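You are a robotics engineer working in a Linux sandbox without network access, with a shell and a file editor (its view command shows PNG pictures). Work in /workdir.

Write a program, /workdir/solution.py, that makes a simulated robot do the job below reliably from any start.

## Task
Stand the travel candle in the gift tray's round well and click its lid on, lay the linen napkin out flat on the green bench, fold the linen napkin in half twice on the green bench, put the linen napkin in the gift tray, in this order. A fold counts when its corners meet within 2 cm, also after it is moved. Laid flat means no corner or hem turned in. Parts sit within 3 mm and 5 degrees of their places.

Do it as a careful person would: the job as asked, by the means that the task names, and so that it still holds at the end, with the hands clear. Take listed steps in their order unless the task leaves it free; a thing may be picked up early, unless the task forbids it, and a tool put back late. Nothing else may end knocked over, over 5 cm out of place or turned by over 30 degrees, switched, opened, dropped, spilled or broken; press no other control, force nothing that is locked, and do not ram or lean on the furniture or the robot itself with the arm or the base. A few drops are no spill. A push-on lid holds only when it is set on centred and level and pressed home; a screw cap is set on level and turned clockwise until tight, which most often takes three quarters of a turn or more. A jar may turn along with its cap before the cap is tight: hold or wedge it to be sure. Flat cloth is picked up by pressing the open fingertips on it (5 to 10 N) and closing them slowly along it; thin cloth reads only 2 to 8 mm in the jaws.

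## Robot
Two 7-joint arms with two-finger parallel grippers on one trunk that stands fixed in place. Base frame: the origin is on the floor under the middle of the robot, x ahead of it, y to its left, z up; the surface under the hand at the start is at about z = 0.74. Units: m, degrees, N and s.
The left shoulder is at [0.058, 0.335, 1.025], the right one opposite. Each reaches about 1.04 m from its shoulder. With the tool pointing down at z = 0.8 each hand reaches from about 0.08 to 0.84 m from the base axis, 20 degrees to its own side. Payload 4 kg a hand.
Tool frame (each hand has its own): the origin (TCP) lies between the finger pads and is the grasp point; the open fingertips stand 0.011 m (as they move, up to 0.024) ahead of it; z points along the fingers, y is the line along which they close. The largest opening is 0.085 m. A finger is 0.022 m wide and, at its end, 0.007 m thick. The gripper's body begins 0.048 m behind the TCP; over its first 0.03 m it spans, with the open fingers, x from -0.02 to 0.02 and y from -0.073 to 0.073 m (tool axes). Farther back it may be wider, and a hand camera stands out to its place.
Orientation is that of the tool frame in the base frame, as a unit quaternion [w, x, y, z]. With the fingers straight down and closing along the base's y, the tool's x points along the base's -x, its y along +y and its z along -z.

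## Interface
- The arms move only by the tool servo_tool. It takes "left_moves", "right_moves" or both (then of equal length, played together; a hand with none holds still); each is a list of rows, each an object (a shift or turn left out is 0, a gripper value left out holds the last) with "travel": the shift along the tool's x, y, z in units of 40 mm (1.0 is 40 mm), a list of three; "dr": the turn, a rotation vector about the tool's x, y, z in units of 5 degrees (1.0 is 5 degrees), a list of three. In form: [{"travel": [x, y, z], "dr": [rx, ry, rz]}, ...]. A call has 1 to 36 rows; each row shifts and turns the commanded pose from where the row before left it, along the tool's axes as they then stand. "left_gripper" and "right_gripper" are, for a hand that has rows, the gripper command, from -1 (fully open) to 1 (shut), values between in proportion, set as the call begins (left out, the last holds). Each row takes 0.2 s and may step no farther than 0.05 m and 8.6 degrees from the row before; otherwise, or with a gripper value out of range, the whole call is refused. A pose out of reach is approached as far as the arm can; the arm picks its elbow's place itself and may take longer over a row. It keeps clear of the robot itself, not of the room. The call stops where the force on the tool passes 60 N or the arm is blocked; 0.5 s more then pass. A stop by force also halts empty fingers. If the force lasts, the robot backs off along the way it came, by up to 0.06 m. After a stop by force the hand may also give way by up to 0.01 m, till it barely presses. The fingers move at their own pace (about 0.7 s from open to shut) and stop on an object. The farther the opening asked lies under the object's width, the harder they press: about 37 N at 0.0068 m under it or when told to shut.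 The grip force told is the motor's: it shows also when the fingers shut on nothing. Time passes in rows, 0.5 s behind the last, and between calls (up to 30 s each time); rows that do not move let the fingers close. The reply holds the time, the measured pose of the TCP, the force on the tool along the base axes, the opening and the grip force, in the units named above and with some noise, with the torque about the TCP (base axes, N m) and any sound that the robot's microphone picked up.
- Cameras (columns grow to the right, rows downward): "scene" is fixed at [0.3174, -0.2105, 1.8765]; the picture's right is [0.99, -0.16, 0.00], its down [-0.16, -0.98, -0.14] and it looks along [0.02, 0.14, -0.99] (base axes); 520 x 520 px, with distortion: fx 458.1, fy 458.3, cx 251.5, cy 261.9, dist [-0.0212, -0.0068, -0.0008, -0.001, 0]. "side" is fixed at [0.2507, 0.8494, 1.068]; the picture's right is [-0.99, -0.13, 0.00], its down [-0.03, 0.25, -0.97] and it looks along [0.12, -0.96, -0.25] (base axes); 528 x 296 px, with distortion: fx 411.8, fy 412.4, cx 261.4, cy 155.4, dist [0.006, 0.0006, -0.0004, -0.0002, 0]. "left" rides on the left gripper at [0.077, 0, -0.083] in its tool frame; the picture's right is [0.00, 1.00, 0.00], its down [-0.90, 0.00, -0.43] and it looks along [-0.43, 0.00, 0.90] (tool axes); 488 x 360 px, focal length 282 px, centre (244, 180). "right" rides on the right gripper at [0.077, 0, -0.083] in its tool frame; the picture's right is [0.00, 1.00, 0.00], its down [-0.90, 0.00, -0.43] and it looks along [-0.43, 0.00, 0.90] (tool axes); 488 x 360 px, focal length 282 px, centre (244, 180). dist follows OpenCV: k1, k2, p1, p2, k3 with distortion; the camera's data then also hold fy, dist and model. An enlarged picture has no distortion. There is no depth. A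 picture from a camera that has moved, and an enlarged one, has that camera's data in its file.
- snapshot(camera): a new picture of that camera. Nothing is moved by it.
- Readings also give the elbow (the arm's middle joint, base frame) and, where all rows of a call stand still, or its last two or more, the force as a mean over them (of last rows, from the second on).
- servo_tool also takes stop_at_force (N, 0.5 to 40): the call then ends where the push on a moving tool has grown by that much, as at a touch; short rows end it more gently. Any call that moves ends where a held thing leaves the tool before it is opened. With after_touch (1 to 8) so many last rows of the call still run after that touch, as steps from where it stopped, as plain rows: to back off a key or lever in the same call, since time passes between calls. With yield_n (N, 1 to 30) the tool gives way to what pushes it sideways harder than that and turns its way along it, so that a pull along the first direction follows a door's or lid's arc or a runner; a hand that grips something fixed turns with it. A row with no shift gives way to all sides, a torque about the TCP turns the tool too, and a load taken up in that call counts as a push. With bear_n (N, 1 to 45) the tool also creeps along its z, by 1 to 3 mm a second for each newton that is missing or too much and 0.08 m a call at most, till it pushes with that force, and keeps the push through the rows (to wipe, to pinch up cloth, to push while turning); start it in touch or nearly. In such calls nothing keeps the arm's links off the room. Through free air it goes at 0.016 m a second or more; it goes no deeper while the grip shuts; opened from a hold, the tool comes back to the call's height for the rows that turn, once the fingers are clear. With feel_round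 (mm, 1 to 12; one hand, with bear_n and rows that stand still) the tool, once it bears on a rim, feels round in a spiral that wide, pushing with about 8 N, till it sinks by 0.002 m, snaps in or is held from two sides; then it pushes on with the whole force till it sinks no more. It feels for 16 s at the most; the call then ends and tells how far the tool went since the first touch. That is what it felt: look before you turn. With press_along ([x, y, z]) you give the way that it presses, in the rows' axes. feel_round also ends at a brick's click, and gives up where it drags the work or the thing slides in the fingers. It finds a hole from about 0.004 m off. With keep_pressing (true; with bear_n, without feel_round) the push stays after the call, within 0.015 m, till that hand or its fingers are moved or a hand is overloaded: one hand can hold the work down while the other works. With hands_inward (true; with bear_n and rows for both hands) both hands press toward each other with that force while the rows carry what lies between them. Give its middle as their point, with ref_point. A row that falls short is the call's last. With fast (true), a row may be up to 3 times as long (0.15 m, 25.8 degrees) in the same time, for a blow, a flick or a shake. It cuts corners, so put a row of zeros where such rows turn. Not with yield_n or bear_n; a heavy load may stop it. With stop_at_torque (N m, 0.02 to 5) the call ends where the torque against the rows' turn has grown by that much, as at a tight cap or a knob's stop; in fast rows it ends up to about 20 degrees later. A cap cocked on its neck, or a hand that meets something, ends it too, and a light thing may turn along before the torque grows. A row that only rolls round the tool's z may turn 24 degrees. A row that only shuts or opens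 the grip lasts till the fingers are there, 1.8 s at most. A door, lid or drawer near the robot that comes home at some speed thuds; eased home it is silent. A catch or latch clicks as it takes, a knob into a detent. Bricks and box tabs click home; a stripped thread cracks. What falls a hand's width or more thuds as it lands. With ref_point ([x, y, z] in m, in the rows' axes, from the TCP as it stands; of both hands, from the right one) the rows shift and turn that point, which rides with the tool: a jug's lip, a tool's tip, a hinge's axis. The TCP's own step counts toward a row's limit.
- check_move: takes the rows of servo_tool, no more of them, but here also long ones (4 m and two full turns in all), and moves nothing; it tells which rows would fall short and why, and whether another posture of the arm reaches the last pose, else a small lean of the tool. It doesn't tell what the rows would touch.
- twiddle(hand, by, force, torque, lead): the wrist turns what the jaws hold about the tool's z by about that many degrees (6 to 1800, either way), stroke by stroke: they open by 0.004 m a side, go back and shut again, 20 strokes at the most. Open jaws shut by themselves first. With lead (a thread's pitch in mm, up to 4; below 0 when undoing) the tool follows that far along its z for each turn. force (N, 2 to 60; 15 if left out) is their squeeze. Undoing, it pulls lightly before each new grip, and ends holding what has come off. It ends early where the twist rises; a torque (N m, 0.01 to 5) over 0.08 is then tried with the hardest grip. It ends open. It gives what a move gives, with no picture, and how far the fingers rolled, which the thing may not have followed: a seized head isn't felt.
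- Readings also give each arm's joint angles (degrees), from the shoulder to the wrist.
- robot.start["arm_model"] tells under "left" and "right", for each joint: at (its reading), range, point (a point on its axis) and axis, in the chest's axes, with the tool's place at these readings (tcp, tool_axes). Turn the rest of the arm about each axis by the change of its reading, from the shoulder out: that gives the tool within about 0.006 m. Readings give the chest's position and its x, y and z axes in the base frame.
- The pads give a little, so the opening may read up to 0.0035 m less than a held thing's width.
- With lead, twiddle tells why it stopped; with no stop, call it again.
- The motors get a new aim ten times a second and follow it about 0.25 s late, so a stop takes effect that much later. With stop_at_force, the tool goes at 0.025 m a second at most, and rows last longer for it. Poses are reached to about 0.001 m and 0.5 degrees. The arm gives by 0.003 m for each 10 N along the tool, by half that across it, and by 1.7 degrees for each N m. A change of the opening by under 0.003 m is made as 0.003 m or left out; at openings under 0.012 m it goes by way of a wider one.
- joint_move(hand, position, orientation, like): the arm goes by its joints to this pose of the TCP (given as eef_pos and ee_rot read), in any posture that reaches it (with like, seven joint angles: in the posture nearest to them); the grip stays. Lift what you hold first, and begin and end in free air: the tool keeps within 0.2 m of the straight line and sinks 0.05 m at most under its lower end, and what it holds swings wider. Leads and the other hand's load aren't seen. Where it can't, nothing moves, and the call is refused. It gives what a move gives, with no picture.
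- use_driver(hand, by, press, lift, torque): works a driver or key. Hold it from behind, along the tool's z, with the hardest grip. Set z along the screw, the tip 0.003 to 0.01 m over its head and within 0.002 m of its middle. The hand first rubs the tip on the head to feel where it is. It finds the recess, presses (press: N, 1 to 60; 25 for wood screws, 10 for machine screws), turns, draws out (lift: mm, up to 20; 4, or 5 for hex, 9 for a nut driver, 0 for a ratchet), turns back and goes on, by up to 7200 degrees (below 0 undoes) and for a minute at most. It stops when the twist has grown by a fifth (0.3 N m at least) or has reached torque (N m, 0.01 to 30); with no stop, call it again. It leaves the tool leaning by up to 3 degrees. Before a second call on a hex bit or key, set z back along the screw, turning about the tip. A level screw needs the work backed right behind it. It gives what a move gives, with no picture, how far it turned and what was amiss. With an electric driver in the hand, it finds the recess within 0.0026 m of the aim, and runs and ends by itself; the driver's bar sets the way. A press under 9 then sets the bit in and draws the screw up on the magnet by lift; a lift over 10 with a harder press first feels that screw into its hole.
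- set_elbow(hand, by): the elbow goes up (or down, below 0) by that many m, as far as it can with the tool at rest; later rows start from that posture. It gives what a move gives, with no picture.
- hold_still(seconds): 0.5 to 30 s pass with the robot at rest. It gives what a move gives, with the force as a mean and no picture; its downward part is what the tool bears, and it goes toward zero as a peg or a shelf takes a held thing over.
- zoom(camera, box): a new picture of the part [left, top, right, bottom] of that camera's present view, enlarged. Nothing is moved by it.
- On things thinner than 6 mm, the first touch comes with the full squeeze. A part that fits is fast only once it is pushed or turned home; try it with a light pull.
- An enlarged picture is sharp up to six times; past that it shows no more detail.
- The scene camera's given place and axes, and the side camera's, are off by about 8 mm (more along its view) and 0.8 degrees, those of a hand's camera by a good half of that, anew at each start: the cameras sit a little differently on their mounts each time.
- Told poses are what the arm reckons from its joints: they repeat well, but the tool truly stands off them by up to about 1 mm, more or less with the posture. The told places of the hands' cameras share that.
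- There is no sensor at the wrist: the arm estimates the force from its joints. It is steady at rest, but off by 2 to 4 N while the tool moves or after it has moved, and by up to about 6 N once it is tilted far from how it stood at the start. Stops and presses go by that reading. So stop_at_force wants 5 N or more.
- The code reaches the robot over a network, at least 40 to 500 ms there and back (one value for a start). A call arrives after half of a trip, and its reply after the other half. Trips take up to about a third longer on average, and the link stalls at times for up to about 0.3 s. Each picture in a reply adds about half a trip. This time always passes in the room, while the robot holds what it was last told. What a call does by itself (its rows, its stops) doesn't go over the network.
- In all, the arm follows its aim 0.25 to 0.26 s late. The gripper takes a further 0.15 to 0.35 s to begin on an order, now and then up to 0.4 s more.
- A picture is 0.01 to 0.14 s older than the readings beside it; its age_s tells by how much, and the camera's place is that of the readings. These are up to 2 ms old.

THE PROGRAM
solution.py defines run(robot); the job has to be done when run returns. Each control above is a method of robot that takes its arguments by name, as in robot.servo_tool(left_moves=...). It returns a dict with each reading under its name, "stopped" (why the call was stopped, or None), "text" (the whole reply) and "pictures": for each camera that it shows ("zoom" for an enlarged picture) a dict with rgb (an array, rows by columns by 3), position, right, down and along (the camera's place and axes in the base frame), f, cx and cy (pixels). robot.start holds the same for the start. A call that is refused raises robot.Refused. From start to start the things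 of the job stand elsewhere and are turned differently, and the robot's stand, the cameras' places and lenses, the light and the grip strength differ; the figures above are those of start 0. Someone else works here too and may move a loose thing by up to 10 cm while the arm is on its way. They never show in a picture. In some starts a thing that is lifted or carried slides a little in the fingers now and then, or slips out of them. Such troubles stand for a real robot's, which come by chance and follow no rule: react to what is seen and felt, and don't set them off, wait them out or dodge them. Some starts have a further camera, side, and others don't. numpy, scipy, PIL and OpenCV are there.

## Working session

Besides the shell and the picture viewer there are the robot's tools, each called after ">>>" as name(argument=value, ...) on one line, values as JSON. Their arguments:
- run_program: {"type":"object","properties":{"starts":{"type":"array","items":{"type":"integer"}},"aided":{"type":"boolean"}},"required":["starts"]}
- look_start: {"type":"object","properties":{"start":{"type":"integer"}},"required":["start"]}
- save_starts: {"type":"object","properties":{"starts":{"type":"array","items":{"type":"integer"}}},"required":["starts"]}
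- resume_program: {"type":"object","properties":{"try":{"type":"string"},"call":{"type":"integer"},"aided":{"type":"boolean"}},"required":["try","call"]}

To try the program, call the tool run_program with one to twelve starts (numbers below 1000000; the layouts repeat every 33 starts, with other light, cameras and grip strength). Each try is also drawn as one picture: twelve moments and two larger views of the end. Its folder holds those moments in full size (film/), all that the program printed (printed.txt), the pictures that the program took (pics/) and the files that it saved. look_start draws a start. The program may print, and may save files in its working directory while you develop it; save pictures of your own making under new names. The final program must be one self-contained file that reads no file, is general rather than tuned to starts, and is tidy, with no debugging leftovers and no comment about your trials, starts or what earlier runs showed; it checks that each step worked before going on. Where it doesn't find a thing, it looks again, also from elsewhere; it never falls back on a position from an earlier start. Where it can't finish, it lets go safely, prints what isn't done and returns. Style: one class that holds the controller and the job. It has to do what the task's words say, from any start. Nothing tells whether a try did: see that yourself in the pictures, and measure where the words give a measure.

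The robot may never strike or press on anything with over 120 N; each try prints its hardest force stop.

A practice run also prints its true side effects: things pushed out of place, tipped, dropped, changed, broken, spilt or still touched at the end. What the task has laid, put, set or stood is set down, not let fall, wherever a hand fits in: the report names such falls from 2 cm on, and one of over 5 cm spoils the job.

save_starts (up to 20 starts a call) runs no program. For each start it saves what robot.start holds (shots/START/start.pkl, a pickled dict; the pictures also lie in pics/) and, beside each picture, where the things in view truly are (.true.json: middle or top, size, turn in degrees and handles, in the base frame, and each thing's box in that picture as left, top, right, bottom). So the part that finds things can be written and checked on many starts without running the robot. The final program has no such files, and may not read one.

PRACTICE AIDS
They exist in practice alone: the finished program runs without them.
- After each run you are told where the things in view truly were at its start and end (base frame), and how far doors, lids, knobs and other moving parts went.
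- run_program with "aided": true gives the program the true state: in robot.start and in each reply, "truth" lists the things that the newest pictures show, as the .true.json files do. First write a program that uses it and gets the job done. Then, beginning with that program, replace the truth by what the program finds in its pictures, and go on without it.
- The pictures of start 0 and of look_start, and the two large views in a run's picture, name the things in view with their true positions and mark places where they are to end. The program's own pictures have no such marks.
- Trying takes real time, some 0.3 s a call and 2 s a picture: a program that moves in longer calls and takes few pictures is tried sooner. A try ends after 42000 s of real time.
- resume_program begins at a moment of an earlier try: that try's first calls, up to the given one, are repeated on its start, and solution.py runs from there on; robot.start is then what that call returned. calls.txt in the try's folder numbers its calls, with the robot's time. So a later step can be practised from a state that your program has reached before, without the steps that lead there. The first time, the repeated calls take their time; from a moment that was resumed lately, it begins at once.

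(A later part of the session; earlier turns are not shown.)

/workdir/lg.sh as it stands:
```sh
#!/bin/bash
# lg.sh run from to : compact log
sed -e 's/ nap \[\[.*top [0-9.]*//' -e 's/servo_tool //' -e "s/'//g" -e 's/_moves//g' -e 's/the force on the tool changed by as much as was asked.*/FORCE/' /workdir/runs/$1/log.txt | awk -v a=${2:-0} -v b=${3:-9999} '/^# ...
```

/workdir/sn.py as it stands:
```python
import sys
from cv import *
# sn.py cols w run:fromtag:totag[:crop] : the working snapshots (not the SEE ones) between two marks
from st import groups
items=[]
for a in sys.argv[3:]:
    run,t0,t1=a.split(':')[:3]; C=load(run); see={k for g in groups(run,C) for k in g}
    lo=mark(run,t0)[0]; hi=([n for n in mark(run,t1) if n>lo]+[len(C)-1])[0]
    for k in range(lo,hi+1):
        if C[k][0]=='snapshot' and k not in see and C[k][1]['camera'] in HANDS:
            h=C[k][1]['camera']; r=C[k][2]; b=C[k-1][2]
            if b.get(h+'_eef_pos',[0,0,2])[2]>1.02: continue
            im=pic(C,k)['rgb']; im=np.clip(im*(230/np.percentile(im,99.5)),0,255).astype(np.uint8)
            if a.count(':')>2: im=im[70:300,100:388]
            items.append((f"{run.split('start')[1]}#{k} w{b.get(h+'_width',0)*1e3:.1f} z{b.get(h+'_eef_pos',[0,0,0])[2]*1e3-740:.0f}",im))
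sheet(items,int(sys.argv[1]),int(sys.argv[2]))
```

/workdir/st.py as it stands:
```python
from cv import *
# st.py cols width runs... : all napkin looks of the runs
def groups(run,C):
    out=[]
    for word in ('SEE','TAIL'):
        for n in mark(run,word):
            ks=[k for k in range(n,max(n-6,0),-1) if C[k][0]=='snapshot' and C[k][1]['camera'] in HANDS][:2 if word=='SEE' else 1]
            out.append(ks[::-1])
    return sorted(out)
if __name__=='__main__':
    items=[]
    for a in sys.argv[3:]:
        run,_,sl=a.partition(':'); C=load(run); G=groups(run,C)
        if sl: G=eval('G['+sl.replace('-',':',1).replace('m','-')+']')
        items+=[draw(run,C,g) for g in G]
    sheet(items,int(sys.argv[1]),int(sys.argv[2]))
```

```bash
cd /workdir; python sn.py 5 380 014_start12:FOLDS:TRAY 014_start18:FOLDS:TRAY; ./lg.sh 014_start12 174 233 | cut -c1-260
```

```text
#174 snapshot {camera: right} real 1
    SEE
    STATE [171, 339] h7 a0.056 0.52 top10 [3, 6]
    LOOSE 1
    FOLDS 1
#175 joint_move {hand: right, position: [0.36, -0.42, 1.0], orientation: [0.0, 0.985, -0.174, 0.0], like: [-35.72, 35.0, -30.0, 85.0, 20.0, 65.0, -4.28]} real 11 t=395.2 | r [0.3596, -0.4197, 0.9995] F[0.8, -1.
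#176 joint_move {hand: left, position: [0.504, 0.175, 0.89], orientation: [0.0, 1.0, -0.002, 0.0], like: [-0.218, 35.0, -30.0, 85.0, 20.0, 65.0, -19.506]} real 10 t=400.0 | l [0.5038, 0.1746, 0.8896] F[1.7, -0.
#177 {left: 2, left_gripper: 0.082} real 4 t=401.6 | l [0.5039, 0.1752, 0.8081] F[0.9, 2.6, 0.1] w0.0391 g0.0
#178 {left: 2} real 3 t=402.6 | l [0.504, 0.1738, 0.7798] F[1.1, 2.1, 0.3] w0.0391 g0.2
#179 {left: 3} real 3 t=403.9 | l [0.5037, 0.175, 0.7694] F[1.1, 1.6, 0.9] w0.0391 g0.2
#180 {left: 7, bear_n: 8} real 20 t=406.0 | l [0.5039, 0.175, 0.7633] F[0.6, 2.5, 7.9] w0.0397 g1.7
#181 snapshot {camera: left} real 3
#182 {left: 2, bear_n: 8, left_gripper: 0.271} real 26 t=407.8 | l [0.5047, 0.1704, 0.7639] F[-0.6, 4.5, 8.3] w0.0316 g0.5
#183 {left: 2, bear_n: 8, left_gripper: 0.435} real 19 t=408.9 | l [0.5048, 0.1671, 0.7649] F[1.5, 2.8, 8.4] w0.0236 g0.5
#184 {left: 2, bear_n: 8, left_gripper: 0.6} real 30 t=410.4 | l [0.5042, 0.1627, 0.7652] F[0.7, 2.0, 6.7] w0.0143 g1.7
#185 {left: 2, bear_n: 8, left_gripper: 1.0} real 34 t=412.0 | l [0.5037, 0.1592, 0.7654] F[1.2, 2.9, 9.0] w0.0025 g13.8
#186 {left: 1} real 20 t=412.9 | l [0.5037, 0.1592, 0.7654] F[1.2, 3.0, 9.0] w0.0025 g14.4
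#187 snapshot {camera: left} real 4
    W scoop 0.0025
#188 {left: 9} real 49 t=415.6 | l [0.5018, -0.0083, 0.8596] F[2.8, 3.1, 0.0] w0.0025 g13.5
#189 snapshot {camera: left} real 4
#190 {left: 8} real 43 t=418.2 | l [0.5024, -0.1199, 0.7728] F[2.9, 1.3, 1.0] w0.0025 g14.4
#191 {left: 5, bear_n: 5} real 34 t=419.8 | l [0.5024, -0.1208, 0.7671] F[0.5, 2.2, 5.8] w0.0025 g13.5
#192 snapshot {camera: left} real 4
#193 {left: 2, bear_n: 5, left_gripper: 0.576} real 24 t=421.2 | l [0.5023, -0.1283, 0.7673] F[1.0, 2.4, 5.7] w0.0189 g0.4
#194 snapshot {camera: left} real 4
#195 {left: 5} real 26 t=423.1 | l [0.5024, -0.1398, 0.769] F[1.3, 1.6, -0.5] w0.0183 g0.2
#196 {left: 3} real 19 t=424.4 | l [0.5016, -0.1408, 0.8913] F[1.7, 2.1, 0.6] w0.0183 g0.1
#197 joint_move {hand: left, position: [0.488, 0.065, 1.06], orientation: [0.0, 0.737, 0.676, 0.0], like: [12.198, 35.0, -30.0, 85.0, 20.0, 65.0, -117.198]} real 12 t=428.7 | l [0.4877, 0.0646, 1.0605] F[1.2, 1
#198 joint_move {hand: right, position: [0.488, -0.195, 1.06], orientation: [0.0, 0.737, -0.676, 0.0], like: [-2.007, 35.0, -30.0, 85.0, 20.0, 65.0, -102.993]} real 14 t=434.6 | r [0.488, -0.1948, 1.0593] F[-0.
#199 {left: 1, right: 1, left_gripper: -1.0, right_gripper: -1.0} real 4 t=436.1 | l [0.4879, 0.0645, 1.0601] F[1.0, 2.5, 0.9] w0.0853 g0.0 | r [0.4868, -0.1955, 1.0607] F[1.0, -0.9, -0.5] w0.0853 g0.1
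#200 snapshot {camera: left} real 1
#201 snapshot {camera: right} real 1
    SEE
    STATE [172, 177] h20 a0.027 0.26 top46 [39, 41, 49, 5, 31, 29]
    LOOSE 0
    FOLDS 2
#202 joint_move {hand: left, position: [0.36, 0.42, 1.0], orientation: [0.0, 0.985, 0.174, 0.0], like: [-35.72, 35.0, -30.0, 85.0, 20.0, 65.0, -4.28]} real 18 t=443.3 | l [0.3597, 0.4203, 0.9998] F[2.3, 1.6, -0
#203 joint_move {hand: right, position: [0.4, -0.371, 1.1], orientation: [0.0, 0.707, 0.707, 0.0], like: [-25.963, 35.0, -30.0, 85.0, 20.0, 65.0, 95.963]} real 25 t=454.1 | r [0.3997, -0.3702, 1.1] F[0.8, 0.0, 
#204 snapshot {camera: right} real 2
#205 joint_move {hand: right, position: [0.402, -0.386, 1.0], orientation: [0.0, 0.996, 0.0, 0.087], like: [-28.363, 35.0, -30.0, 85.0, 20.0, 65.0, 8.363]} real 11 t=459.4 | r [0.4019, -0.3851, 1.0001] F[-0.3, 
#206 snapshot {camera: right} real 1
#207 joint_move {hand: right, position: [0.496, -0.145, 0.89], orientation: [0.0, 1.0, -0.006, 0.0], like: [3.493, 35.0, -30.0, 85.0, 20.0, 65.0, -24.131]} real 8 t=463.0 | r [0.4959, -0.1442, 0.8897] F[-0.5, -
#208 {right: 2, right_gripper: 0.082} real 3 t=464.6 | r [0.4952, -0.1449, 0.8083] F[0.2, -0.5, -0.6] w0.0387 g0.0
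#209 {right: 2} real 10 t=465.8 | r [0.4954, -0.1452, 0.7795] F[0.8, -0.9, -0.4] w0.0387 g0.0
#210 {right: 3} real 14 t=467.1 | r [0.4963, -0.1447, 0.7688] F[-0.1, -1.1, -0.4] w0.0387 g0.1
#211 {right: 7, bear_n: 8} real 35 t=469.1 | r [0.4962, -0.1435, 0.7641] F[-2.6, -3.6, 8.1] w0.0391 g0.7
#212 snapshot {camera: right} real 4
#213 {right: 2, bear_n: 8, right_gripper: 0.271} real 22 t=470.5 | r [0.4968, -0.1419, 0.765] F[0.2, -4.3, 6.9] w0.0316 g0.8
#214 {right: 2, bear_n: 8, right_gripper: 0.435} real 30 t=472.1 | r [0.4965, -0.1363, 0.7658] F[0.7, -3.2, 8.5] w0.022 g0.7
#215 {right: 2, bear_n: 8, right_gripper: 0.6} real 33 t=473.6 | r [0.4963, -0.134, 0.7663] F[-0.8, -2.8, 7.9] w0.0167 g4.3
#216 {right: 2, bear_n: 8, right_gripper: 1.0} real 24 t=474.7 | r [0.4959, -0.1297, 0.7665] F[-1.1, -5.4, 10.2] w0.0065 g5.0
#217 {right: 1} real 21 t=475.6 | r [0.4959, -0.1297, 0.7665] F[-1.2, -5.2, 10.0] w0.0065 g5.6
#218 snapshot {camera: right} real 5
    W scoop 0.0065
#219 {right: 14} real 73 t=480.1 | r [0.4951, 0.0033, 0.9582] F[0.7, 0.6, -1.4] w0.0025 g36.6
#220 snapshot {camera: right} real 4
#221 {right: 20} real 68 t=485.1 | r [0.432, -0.3149, 0.9284] F[-1.2, -1.5, -0.5] w0.0025 g36.5
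#222 snapshot {camera: right} real 2
#223 {right: 12} real 40 t=488.5 | r [0.433, -0.4375, 0.7779] F[-0.3, -1.5, 0.6] w0.0025 g36.7
#224 snapshot {camera: right} real 3
#225 {right: 5, bear_n: 5} real 23 t=490.4 | r [0.4331, -0.4376, 0.7751] F[0.0, -2.6, 3.5] w0.0025 g37.0
#226 snapshot {camera: right} real 3
#227 {right: 2, bear_n: 5, right_gripper: 0.576} real 12 t=491.7 | r [0.4327, -0.445, 0.7729] F[-2.3, 0.3, 0.4] w0.0183 g0.0
#228 snapshot {camera: right} real 2
#229 {right: 5} real 15 t=493.6 | r [0.4325, -0.457, 0.7775] F[0.6, 0.0, 1.0] w0.0183 g0.1
#230 {right: 3} real 8 t=494.9 | r [0.4325, -0.4576, 0.8906] F[0.8, -0.8, -0.6] w0.0183 g0.0
#231 joint_move {hand: right, position: [0.402, -0.386, 1.0], orientation: [0.0, 0.996, 0.0, 0.087], like: [-28.363, 35.0, -30.0, 85.0, 20.0, 65.0, 8.363]} real 4 t=496.7 | r [0.4021, -0.3851, 0.9998] F[0.6, -1
#232 {right: 1, right_gripper: -1.0} real 2 t=498.1 | r [0.4018, -0.3867, 0.9999] F[0.1, 0.3, 0.1] w0.0853 g0.0
#233 snapshot {camera: right} real 1
    TRAY [175, 262] h62 a0.035 0.4 top49 [33, 17] False [0.16, 0.1151]
```

View /workdir/v/m.png

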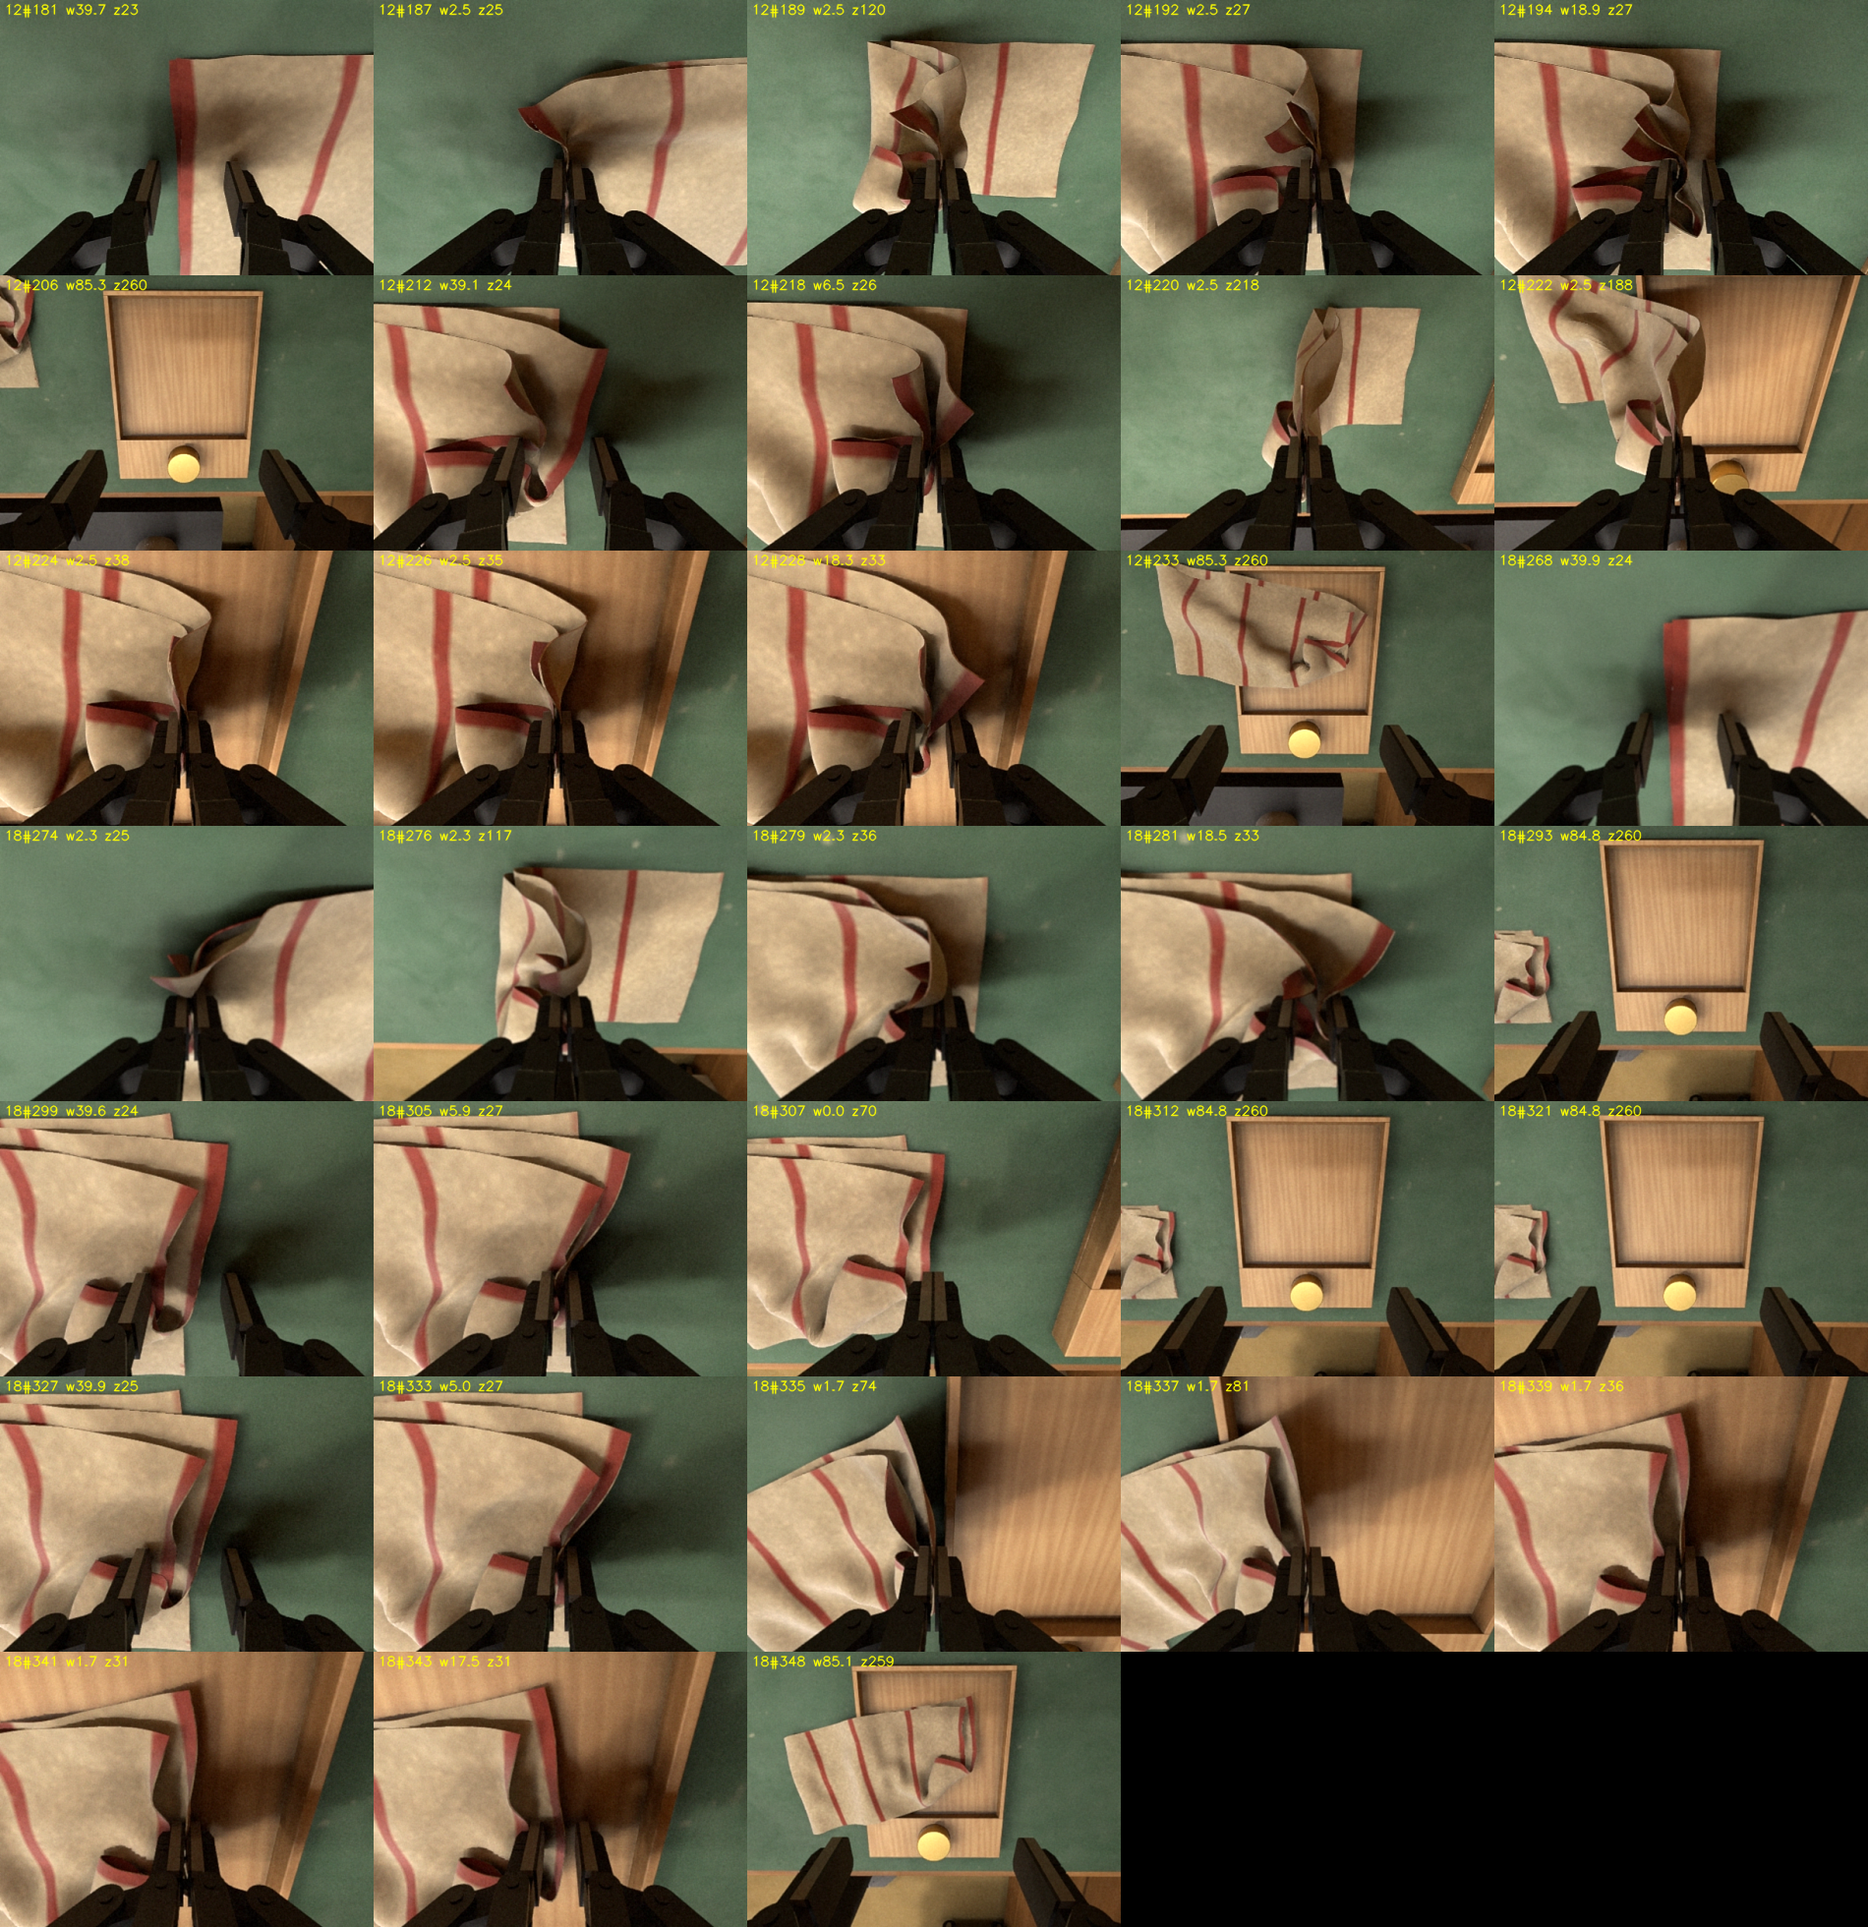

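```bash
cd /workdir; ls runs | tr '\n' ' '; cat sm.sh; cat > an7.py <<'E'
import sys,re,ast,numpy as np
np.set_printoptions(precision=0,suppress=True,linewidth=200)
for run in sys.argv[1:]:
    import glob
    L=open(glob.glob(f'runs/{run}/**/log.txt',recursive=True)[0]).read().split('\n')
    last=None;n=0;print('==',run)
    on=False
    for l in L:
        m=re.match(r'#(\d+)',l)
        if m: n=int(m.group(1))
        m=re.search(r'nap (\[\[.*?\]\]) open (\S+) top (\S+)',l)
        if m: last=(np.array(ast.literal_eval(m.group(1)))*1e3,float(m.group(2)),float(m.group(3)))
        s=l.strip()
        if s.startswith('VARIANT'): print(s)
        if s.startswith(('STATE','TRAY')) and last and last[1]<0.56 and ('FLAT' in ''.join(L[:L.index(l)])):
            c=last[0]-[0,0,740]
            print('  #%d'%n,s[:70],'|',' '.join(str(x) for x in (c-np.append(c[0,:2],0))), c[0,:2])
        if s.startswith(('TRY','W ','FOLDS')) and 'FLAT' in ''.join(L[:L.index(l)]): print('     ',s)
E
python an7.py $(ls runs | grep -E '^013')
```

```text
003_start0 004_start0 004_start11 004_start12 004_start2 004_start3 004_start4 004_start8 004_start9 005_start1 005_start10 005_start15 005_start17 005_start2 005_start20 005_start21 005_start26 005_start40 005_start45 005_start49 005_start63 006_start1 006_start13 006_start14 006_start16 006_start19 006_start22 006_start23 006_start26 006_start28 006_start40 006_start5 006_start6 007_start34 007_start35 007_start38 007_start39 007_start46 007_start47 007_start49 007_start52 007_start55 007_start56 007_start59 007_start61 008_start0 008_start10 008_start12 008_start13 008_start16 008_start2 008_start22 008_start24 008_start28 008_start30 008_start4 008_start6 009_start0 009_start10 009_start12 009_start14 009_start16 009_start2 009_start22 009_start24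 009_start28 009_start30 009_start4 009_start6 010_start30 011_start0 011_start10 011_start12 011_start14 011_start16 011_start2 011_start22 011_start24 011_start28 011_start30 011_start4 011_start6 012_start0 012_start1 012_start10 012_start13 012_start19 012_start24 012_start27 012_start3 012_start4 012_start5 012_start7 012_start9 013_start0 013_start1 013_start2 013_start26 013_start27 013_start3 013_start4 013_start5 013_start6 013_start7 013_start8 013_start9 014_start10 014_start11 014_start12 014_start13 014_start14 014_start15 014_start16 014_start17 014_start18 014_start19 014_start20 014_start21 #!/bin/bash
# sm.sh runs... : stage summary
for r in "$@"; do echo "== $r"; sed -n '/VARIANT/,$p' /workdir/runs/$r/log.txt | awk '/^#/{n=$1} /^    (VARIANT|IRON|FLIP|LOOSE|TRY|EMPTY|STATE|half|CHOICE|LOST|FLAT|FOLD|DONE|MISS|TRAY|FIX|DRAW|PROBE|MOVED|W |Runtime)/{sub(/^ +/,""); printf "%s%s ", ($1=="STATE"||$1=="TRAY")?"\n " n " ":"", substr($0,1,130)}' | sed -e 's/\(0\.[0-9][0-9][0-9][0-9]\)[0-9]*/\1/g; s/STATE //g; s/array//g; s/CHOICE [^ ]* [^ ]*/C/g; s/ 0\./ ./g; s/  */ /g; s/ tray [^;]*//; s/np.True_/T/; s/np.False_/F/; s/, /,/g; s/ \[\]//; s/FOLDS 0//'; echo; done
== 013_start0
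VARIANT A 1 0.033 0.055 0 tray [0.4489, -0.4359] [-1.0, -0.0]
== 013_start1
VARIANT B 0 0.033 0.055 1 tray [0.6482, -0.3347] [-1.0, -0.0]
      W 0.0024 0.0024
  #297 STATE [169, 340] h21 a0.055 0.51 top16 [14, 11] | [0. 0. 3.] [ 6.  1. 16.] [298. 151.   1.] [294. 141.   1.] [469. -10.]
      W 0.0024 0.0027
  #320 STATE [268, 367] h129 a0.063 0.55 top21 [50] | [0. 0. 6.] [-28.  41.   1.] [-26. 363.   1.] [241. 225.   2.] [ 522. -203.]
      W 0.002 0.0124
      W 0.0027 0.0032
== 013_start2
VARIANT C 1 0.03 0.055 1 tray [0.398, -0.4868] [-1.0, -0.0]
      W 0.002 0.002
  #171 STATE [166, 345] h17 a0.054 0.5 top17 [18, 12] | [0. 0. 1.] [ 9. 15.  3.] [310. 154.   7.] [301. 149.   1.] [333. -22.]
      W 0.0032 0.0027
  #194 STATE [168, 342] h23 a0.054 0.49 top21 [12, 8] | [0. 0. 1.] [-3. 11.  3.] [  0. 342.   6.] [ -1. 336.   1.] [ 579. -174.]
      W 0.004 0.0125
  #217 STATE [198, 346] h45 a0.058 0.52 top27 [85, 32] | [0. 0. 1.] [ 78. -34.   2.] [ 58. 299.  10.] [ 89. 297.   1.] [ 523. -137.]
      W 0.0067 0.002
  #239 STATE [264, 348] h126 a0.060 0.55 top33 [21] | [0. 0. 1.] [269. 147.  13.] [  7. 318.   2.] [ 27. 313.   1.] [ 347. -159.]
      W 0.0045 0.002
  #262 STATE [248, 342] h94 a0.056 0.5 top33 [35] | [0. 0. 1.] [231.  88.   9.] [ 13. 311.   1.] [ 47. 301.   1.] [ 343. -157.]
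      W 0.004 0.002
  #285 STATE [262, 344] h119 a0.056 0.51 top36 [13] | [0. 0. 1.] [265. 144.  20.] [ -6. 308.   1.] [  5. 301.   1.] [ 349. -155.]
      W 0.0035 0.0025
  #308 STATE [265, 345] h127 a0.057 0.52 top29 [53] | [0. 0. 1.] [271. 147.   1.] [  2. 309.   1.] [ 53. 294.   1.] [ 344. -152.]
      W 0.0032 0.0025
  #331 STATE [270, 346] h134 a0.059 0.54 top30 [33] | [0. 0. 1.] [280. 134.   1.] [ 12. 302.   1.] [ 44. 295.   0.] [ 343. -151.]
      W 0.0047 0.0035
  #354 STATE [280, 350] h145 a0.060 0.55 top29 [48] | [0. 0. 1.] [279. 157.   1.] [ -7. 299.   3.] [ 41. 295.   1.] [ 345. -166.]
== 013_start26
VARIANT A 0 0.03 0.055 0 tray [0.4989, -0.1852] [-1.0, -0.0]
== 013_start27
VARIANT B 1 0.033 0.045 1 tray [0.5004, -0.3856] [-1.0, -0.0]
      W 0.0023 0.0021
  #210 STATE [170, 339] h8 a0.056 0.51 top13 [8, 4] | [0. 0. 3.] [ 6. -5.  1.] [305. 138.   1.] [306. 140.   4.] [334. -11.]
      FOLDS 1
      TRY ['left', 'right'] 0.005 0.002 7 8
      W 0.0036 0.0027
      TRY ['right'] 0.003 0.004 2 14
      W 0.004
  #237 STATE [172, 184] h16 a0.029 0.27 top16 [9, 21, 22, 13, 14, 3] | [0. 0. 1.] [ 5. -7.  1.] [  9. -19.   3.] [  9. -20.   6.] [617.  76.]
      W 0.0032 0.0036
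  #256 STATE [179, 304] h112 a0.036 0.34 top34 [20, 20, 1] | [0. 0. 9.] [276. -13.   5.] [291. -25.   1.] [292. -25.   1.] [457.  97.]
      W 0.0027 0.0044
  #276 STATE [160, 288] h87 a0.034 0.32 top37 [27, 31, 23] | [0. 0. 5.] [ -36. -264.    7.] [ -29. -289.   14.] [ -27. -277.   34.] [758. 146.]
      W 0.0032 0.0027
  #296 STATE [159, 260] h63 a0.026 0.24 top40 [99, 127, 82] | [0. 0. 1.] [ -18. -161.    5.] [  44. -238.    1.] [ 107. -185.    1.] [642. 158.]
      W 0.004 0.0032
  #316 STATE [249, 292] h95 a0.050 0.45 top35 [74] | [0. 0. 1.] [  15. -206.   15.] [  14. -279.    1.] [-191.  -58.    2.] [719. 102.]
      W 0.0115 0.0023
      W 0.0027 0.0023
== 013_start3
VARIANT B 1 0.03 0.055 0 tray [0.4997, -0.3867] [-1.0, -0.0]
      W 0.002 0.002
  #190 STATE [171, 338] h11 a0.055 0.5 top15 [25, 8] | [0. 0. 1.] [24. -8.  1.] [309. 136.   1.] [304. 141.   4.] [339. -11.]
      FOLDS 1
      TRY ['left', 'right'] 0.005 0.002 7 8
      W 0.0032 0.0036
  #208 STATE [171, 172] h12 a0.028 0.25 top20 [19, 16, 22, 20, 21, 7] | [0. 0. 1.] [ -6. -15.  11.] [11. -5. 11.] [12. -6. 18.] [611.  83.]
      FOLDS 2
      W scoop 0.0048
  #242 TRAY [171, 178] h7 a0.029 0.26 top22 [24, 7, 12, 25, 27, 7] True [0.09 | [0. 0. 6.] [ 20. -12.   9.] [3. 6. 6.] [ 4.  9. 12.] [ 449. -301.]
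      W 0.002
  #263 STATE [161, 314] h96 a0.033 0.32 top31 [32, 11] | [ 0.  0. 14.] [ 23. -17.   0.] [223.  67.   1.] [225.  59.   8.] [478.  27.]
      W 0.002 0.0036
      W 0.002 0.002
  #333 STATE [167, 339] h11 a0.053 0.5 top21 [7, 5] | [0. 0. 1.] [3. 6. 1.] [304. 146.   2.] [301. 142.   1.] [338. -14.]
      FOLDS 1
      TRY ['left', 'right'] 0.005 0.002 7 8
      W 0.0036 0.0024
      TRY ['right'] 0.003 0.004 2 14
      W 0.0036
  #359 STATE [172, 177] h18 a0.029 0.26 top20 [16, 15, 10, 16, 17, 6] | [0. 0. 1.] [-15.   5.   1.] [-2. 15.  2.] [ 1. 10.  2.] [622.  68.]
      W 0.0024 0.002
  #378 STATE [163, 303] h27 a0.045 0.41 top36 [61, 111] | [0. 0. 1.] [-36.  49.   1.] [244.  90.   1.] [151.  29.   1.] [499.  -3.]
== 013_start4
VARIANT B 0 0.033 0.045 0 tray [0.399, -0.4357] [-1.0, -0.0]
      W 0.0022 0.0025
  #254 STATE [170, 340] h11 a0.055 0.51 top14 [7, 8] | [0. 0. 1.] [-7.  2.  1.] [-311. -142.    1.] [-304. -145.    1.] [646. 130.]
      FOLDS 1
      TRY ['left', 'right'] 0.005 0.002 7 8
      W 0.0029 0.0036
      TRY ['left'] 0.003 0.004 2 14
      W 0.004
  #281 STATE [193, 215] h52 a0.031 0.3 top33 [88, 98, 29, 10, 82, 92] | [0. 0. 1.] [-51.  72.   1.] [-53.  82.   1.] [-28.  -7.   1.] [565.   8.]
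      W 0.0022 0.0061
  #301 STATE [140, 192] h30 a0.023 0.22 top49 [96, 69, 21, 85, 103, 73] | [0. 0. 2.] [49. 83.  1.] [-33.  61.   5.] [-3. -3. 23.] [706.  -6.]
      W 0.0025 0.0032
  #321 STATE [165, 251] h68 a0.029 0.27 top35 [135, 15, 125, 126] | [0. 0. 3.] [ 91. 175.   2.] [-26. 132.   2.] [ 1. 10. 14.] [ 625. -121.]
      W 0.0022 0.0043
  #341 STATE [171, 191] h68 a0.023 0.22 top63 [24, 14, 30] | [0. 0. 3.] [-22. -10.   4.] [ 50. 157.   2.] [-1. 10. 13.] [641. -81.]
      W 0.0025 0.0022
  #361 STATE [249, 317] h94 a0.054 0.48 top29 [31] | [ 0.  0. 15.] [-217.  221.    5.] [-27. 315.  14.] [16. 26. 21.] [ 725. -160.]
      W 0.0025 0.0014
  #385 STATE [212, 398] h138 a0.054 0.5 top29 [59, 99, 148] | [0. 0. 3.] [274.  25.   3.] [25. 53. 13.] [-93. -35.   1.] [502. -11.]
== 013_start5
VARIANT C 0 0.03 0.045 0 tray [0.5479, -0.335] [-1.0, -0.0]
== 013_start6
VARIANT A 1 0.03 0.045 1 tray [0.4972, -0.3873] [-1.0, -0.0]
== 013_start7
VARIANT A 0 0.03 0.055 1 tray [0.5975, -0.2854] [-1.0, -0.0]
      W 0.0023 0.0023
  #213 STATE [168, 339] h9 a0.055 0.51 top14 [15, 10] | [0. 0. 1.] [-298. -142.    1.] [-303. -151.    1.] [-15.  -1.   3.] [719. 141.]
      FOLDS 1
      TRY ['left', 'right'] 0.005 0.004 2 8
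      W 0.003 0.0046
  #231 STATE [169, 180] h15 a0.028 0.27 top31 [8, 8, 66, 2, 66, 67] | [0. 0. 1.] [-3. -7.  1.] [-4. -7.  3.] [ 61. -25.   1.] [551. 143.]
      W 0.0053 0.0068
  #250 STATE [180, 191] h67 a0.024 0.22 top48 [40, 56, 133, 36, 115] | [0. 0. 5.] [ 1. 40.  1.] [ 78. 149.   1.] [37. 42.  1.] [669.  -1.]
      W 0.0023 0.0049
  #270 STATE [180, 219] h65 a0.026 0.24 top40 [60, 39, 135, 70] | [0. 0. 7.] [43. 42.  1.] [136. 139.  13.] [ 28. -26.   1.] [665.  20.]
      W 0.0027 0.0027
  #294 STATE [201, 332] h72 a0.050 0.46 top31 [81, 139] | [ 0.  0. 10.] [244. -58.   2.] [147.  41.   1.] [-44. -67.  19.] [576. 109.]
      W 0.0023 0.0027
  #313 STATE [184, 268] h66 a0.040 0.37 top33 [126, 87, 106, 110] | [0. 0. 4.] [-226.  -51.    1.] [-124.  -23.    2.] [-31. -81.   2.] [797. 124.]
      W 0.0042 0.0027
  #333 STATE [153, 280] h63 a0.032 0.29 top47 [41, 31] | [0. 0. 1.] [-105.  188.    8.] [-106.  157.    7.] [36. 15. 14.] [796. -23.]
      W 0.0042 0.0034
  #353 STATE [235, 301] h84 a0.050 0.46 top38 [60] | [ 0.  0. 13.] [ 56. 206.  21.] [113. 211.   2.] [-130.  100.    1.] [702. -68.]
== 013_start8
VARIANT C 0 0.033 0.055 1 tray [0.4498, -0.3366] [-1.0, -0.0]
  #198 STATE [170, 343] h11 a0.055 0.51 top17 [6, 6] | [0. 0. 1.] [2. 6. 1.] [305. 147.   6.] [304. 142.   2.] [337. -15.]
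      FOLDS 1
      TRY ['left', 'right'] 0.005 0.004 4 15
      W 0.0024 0.002
      TRY ['left', 'right'] 0.002 0.001 4 8
      W 0.0024 0.0024
      TRY ['left', 'right'] 0.009 0.008 7 20
      W 0.0028 0.0028
  #236 STATE [172, 326] h10 a0.053 0.49 top20 [5, 5] | [0. 0. 1.] [4. 3. 2.] [283. 135.   4.] [282. 131.   1.] [345.  -1.]
  #259 STATE [181, 354] h26 a0.057 0.52 top32 [71, 14] | [0. 0. 1.] [ 67. -22.   2.] [  8. 307.  14.] [  9. 321.  16.] [ 570. -163.]
      W 0.0064 0.0024
  #281 STATE [271, 338] h142 a0.054 0.49 top32 [16] | [0. 0. 2.] [275. 140.  10.] [  6. 295.   1.] [ 22. 294.   1.] [ 347. -163.]
      W 0.0032 0.0015
  #304 STATE [272, 348] h145 a0.055 0.51 top35 [24] | [0. 0. 1.] [274. 149.  10.] [  2. 292.   1.] [ 11. 314.   1.] [ 348. -147.]
      W 0.002 0.0015
  #327 STATE [247, 294] h105 a0.046 0.43 top37 [47] | [0. 0. 1.] [263. 141.  25.] [ 42. 236.   1.] [ 88. 226.   1.] [ 350. -111.]
      W 0.0013 0.002
      W 0.002 0.0036
      W 0.0024 0.0024
== 013_start9
VARIANT C 1 0.033 0.045 0 tray [0.4978, -0.3851] [-1.0, -0.0]
      W 0.0021 0.0021
  #247 STATE [170, 339] h12 a0.055 0.51 top16 [3, 9] | [0. 0. 1.] [301. 135.   1.] [309. 130.   1.] [ 1. -3.  1.] [341.  -6.]
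      FOLDS 1
      TRY ['left', 'right'] 0.005 0.004 4 15
      W 0.0027 0.0033
      TRY ['left'] 0.002 0.001 4 8
      W 0.0021
      TRY ['left'] 0.009 0.008 7 20
      W 0.0039
  #282 STATE [186, 201] h49 a0.029 0.27 top31 [34, 104, 103, 70, 72, 37] | [0. 0. 1.] [ 17. -29.   1.] [ 54. -88.  11.] [  21. -101.    1.] [595. 104.]
      W 0.0036 0.0072
  #301 STATE [165, 202] h53 a0.025 0.23 top41 [66, 137, 87, 100, 85, 65] | [0. 0. 1.] [ 14. -64.   5.] [ -71. -116.   14.] [-69. -51.  18.] [689. 117.]
      W 0.0021 0.0021
  #321 STATE [234, 316] h52 a0.060 0.53 top32 [] | [0. 0. 2.] [-243.  -16.    1.] [-268. -175.   11.] [ -73. -216.   17.] [712.  98.]
      W 0.0039 0.0015
      W 0.0021 0.0063
```

```bash
cd /workdir; ./sm.sh 014_start11 014_start14 014_start16 014_start17 014_start20 | grep -E "==|VARIANT|FLAT|FOLDS|scoop" -A1 | cut -c1-200; python sn.py 6 320 014_start19:FOLDS:XXX 014_start21:FOLDS:XXX 014_start15:FOLDS:XXX 014_start11:FOLDS:XXX 014_start16:FOLDS:XXX
```

```text
== 014_start11
VARIANT 1 .024 1.1 1
 #84 [159,237] h51 a0.029 .27 top67 [112,138,27]  C (0,F) W .0029 .0041 half .1303 
--
 #173 [339,342] h12 a0.113 .98 top7 FLAT W scoop .0023 .0032 
 #200 [170,352] h22 a0.055 .5 top31 [28,30] LOOSE 0 FOLDS 1 W scoop .0017 
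 #226 [184,276] h92 a0.037 .34 top37 [22,42,31]  W .0035 
--
== 014_start14
VARIANT 1 .024 1.1 0
 #97 [153,245] h43 a0.027 .26 top69 [111,128,28]  C (0,F) W .0016 .0043 half .1014 
--
 #253 [334,341] h11 a0.110 1.0 top8 FLAT W scoop .0 .0041 
 #274 [329,335] h10 a0.106 .95 top10  
== 014_start16
VARIANT 1 .024 1.3 0
 #129 [159,218] h75 a0.025 .22 top71 [103,118,34]  C (0,F) W .0027 .0024 half .1359 
--
 #264 [340,340] h12 a0.113 1.0 top5 FLAT W scoop .002 .0024 
 #291 [161,341] h12 a0.052 .48 top24 [40,59] LOOSE 1 FOLDS 1 W scoop .0015 
 #317 [197,241] h74 a0.032 .3 top35 [21,40,27]  
== 014_start17
VARIANT 1 .03 1.3 1
 #111 [214,248] h96 a0.032 .3 top72 [131,93]  C (0,F) W .0015 .0033 half .089 
--
 #165 [336,341] h9 a0.111 1.0 top8 FLAT W scoop .0015 .0012 
 #193 [174,339] h14 a0.054 .5 top17 [23,92] LOOSE 1 FOLDS 1 W scoop .0015 
 #220 [194,261] h81 a0.037 .35 top36 [60,51,89]  W .0015 
--
== 014_start20
VARIANT 1 .027 1.1 1
 #111 [180,263] h74 a0.031 .28 top64 [110,49]  C (0,F) W .0022 .0037 half .1008 
--
 #270 [338,340] h16 a0.111 .98 top8 FLAT W scoop .0037 .0044 
 #297 [264,337] h97 a0.063 .57 top31  
```

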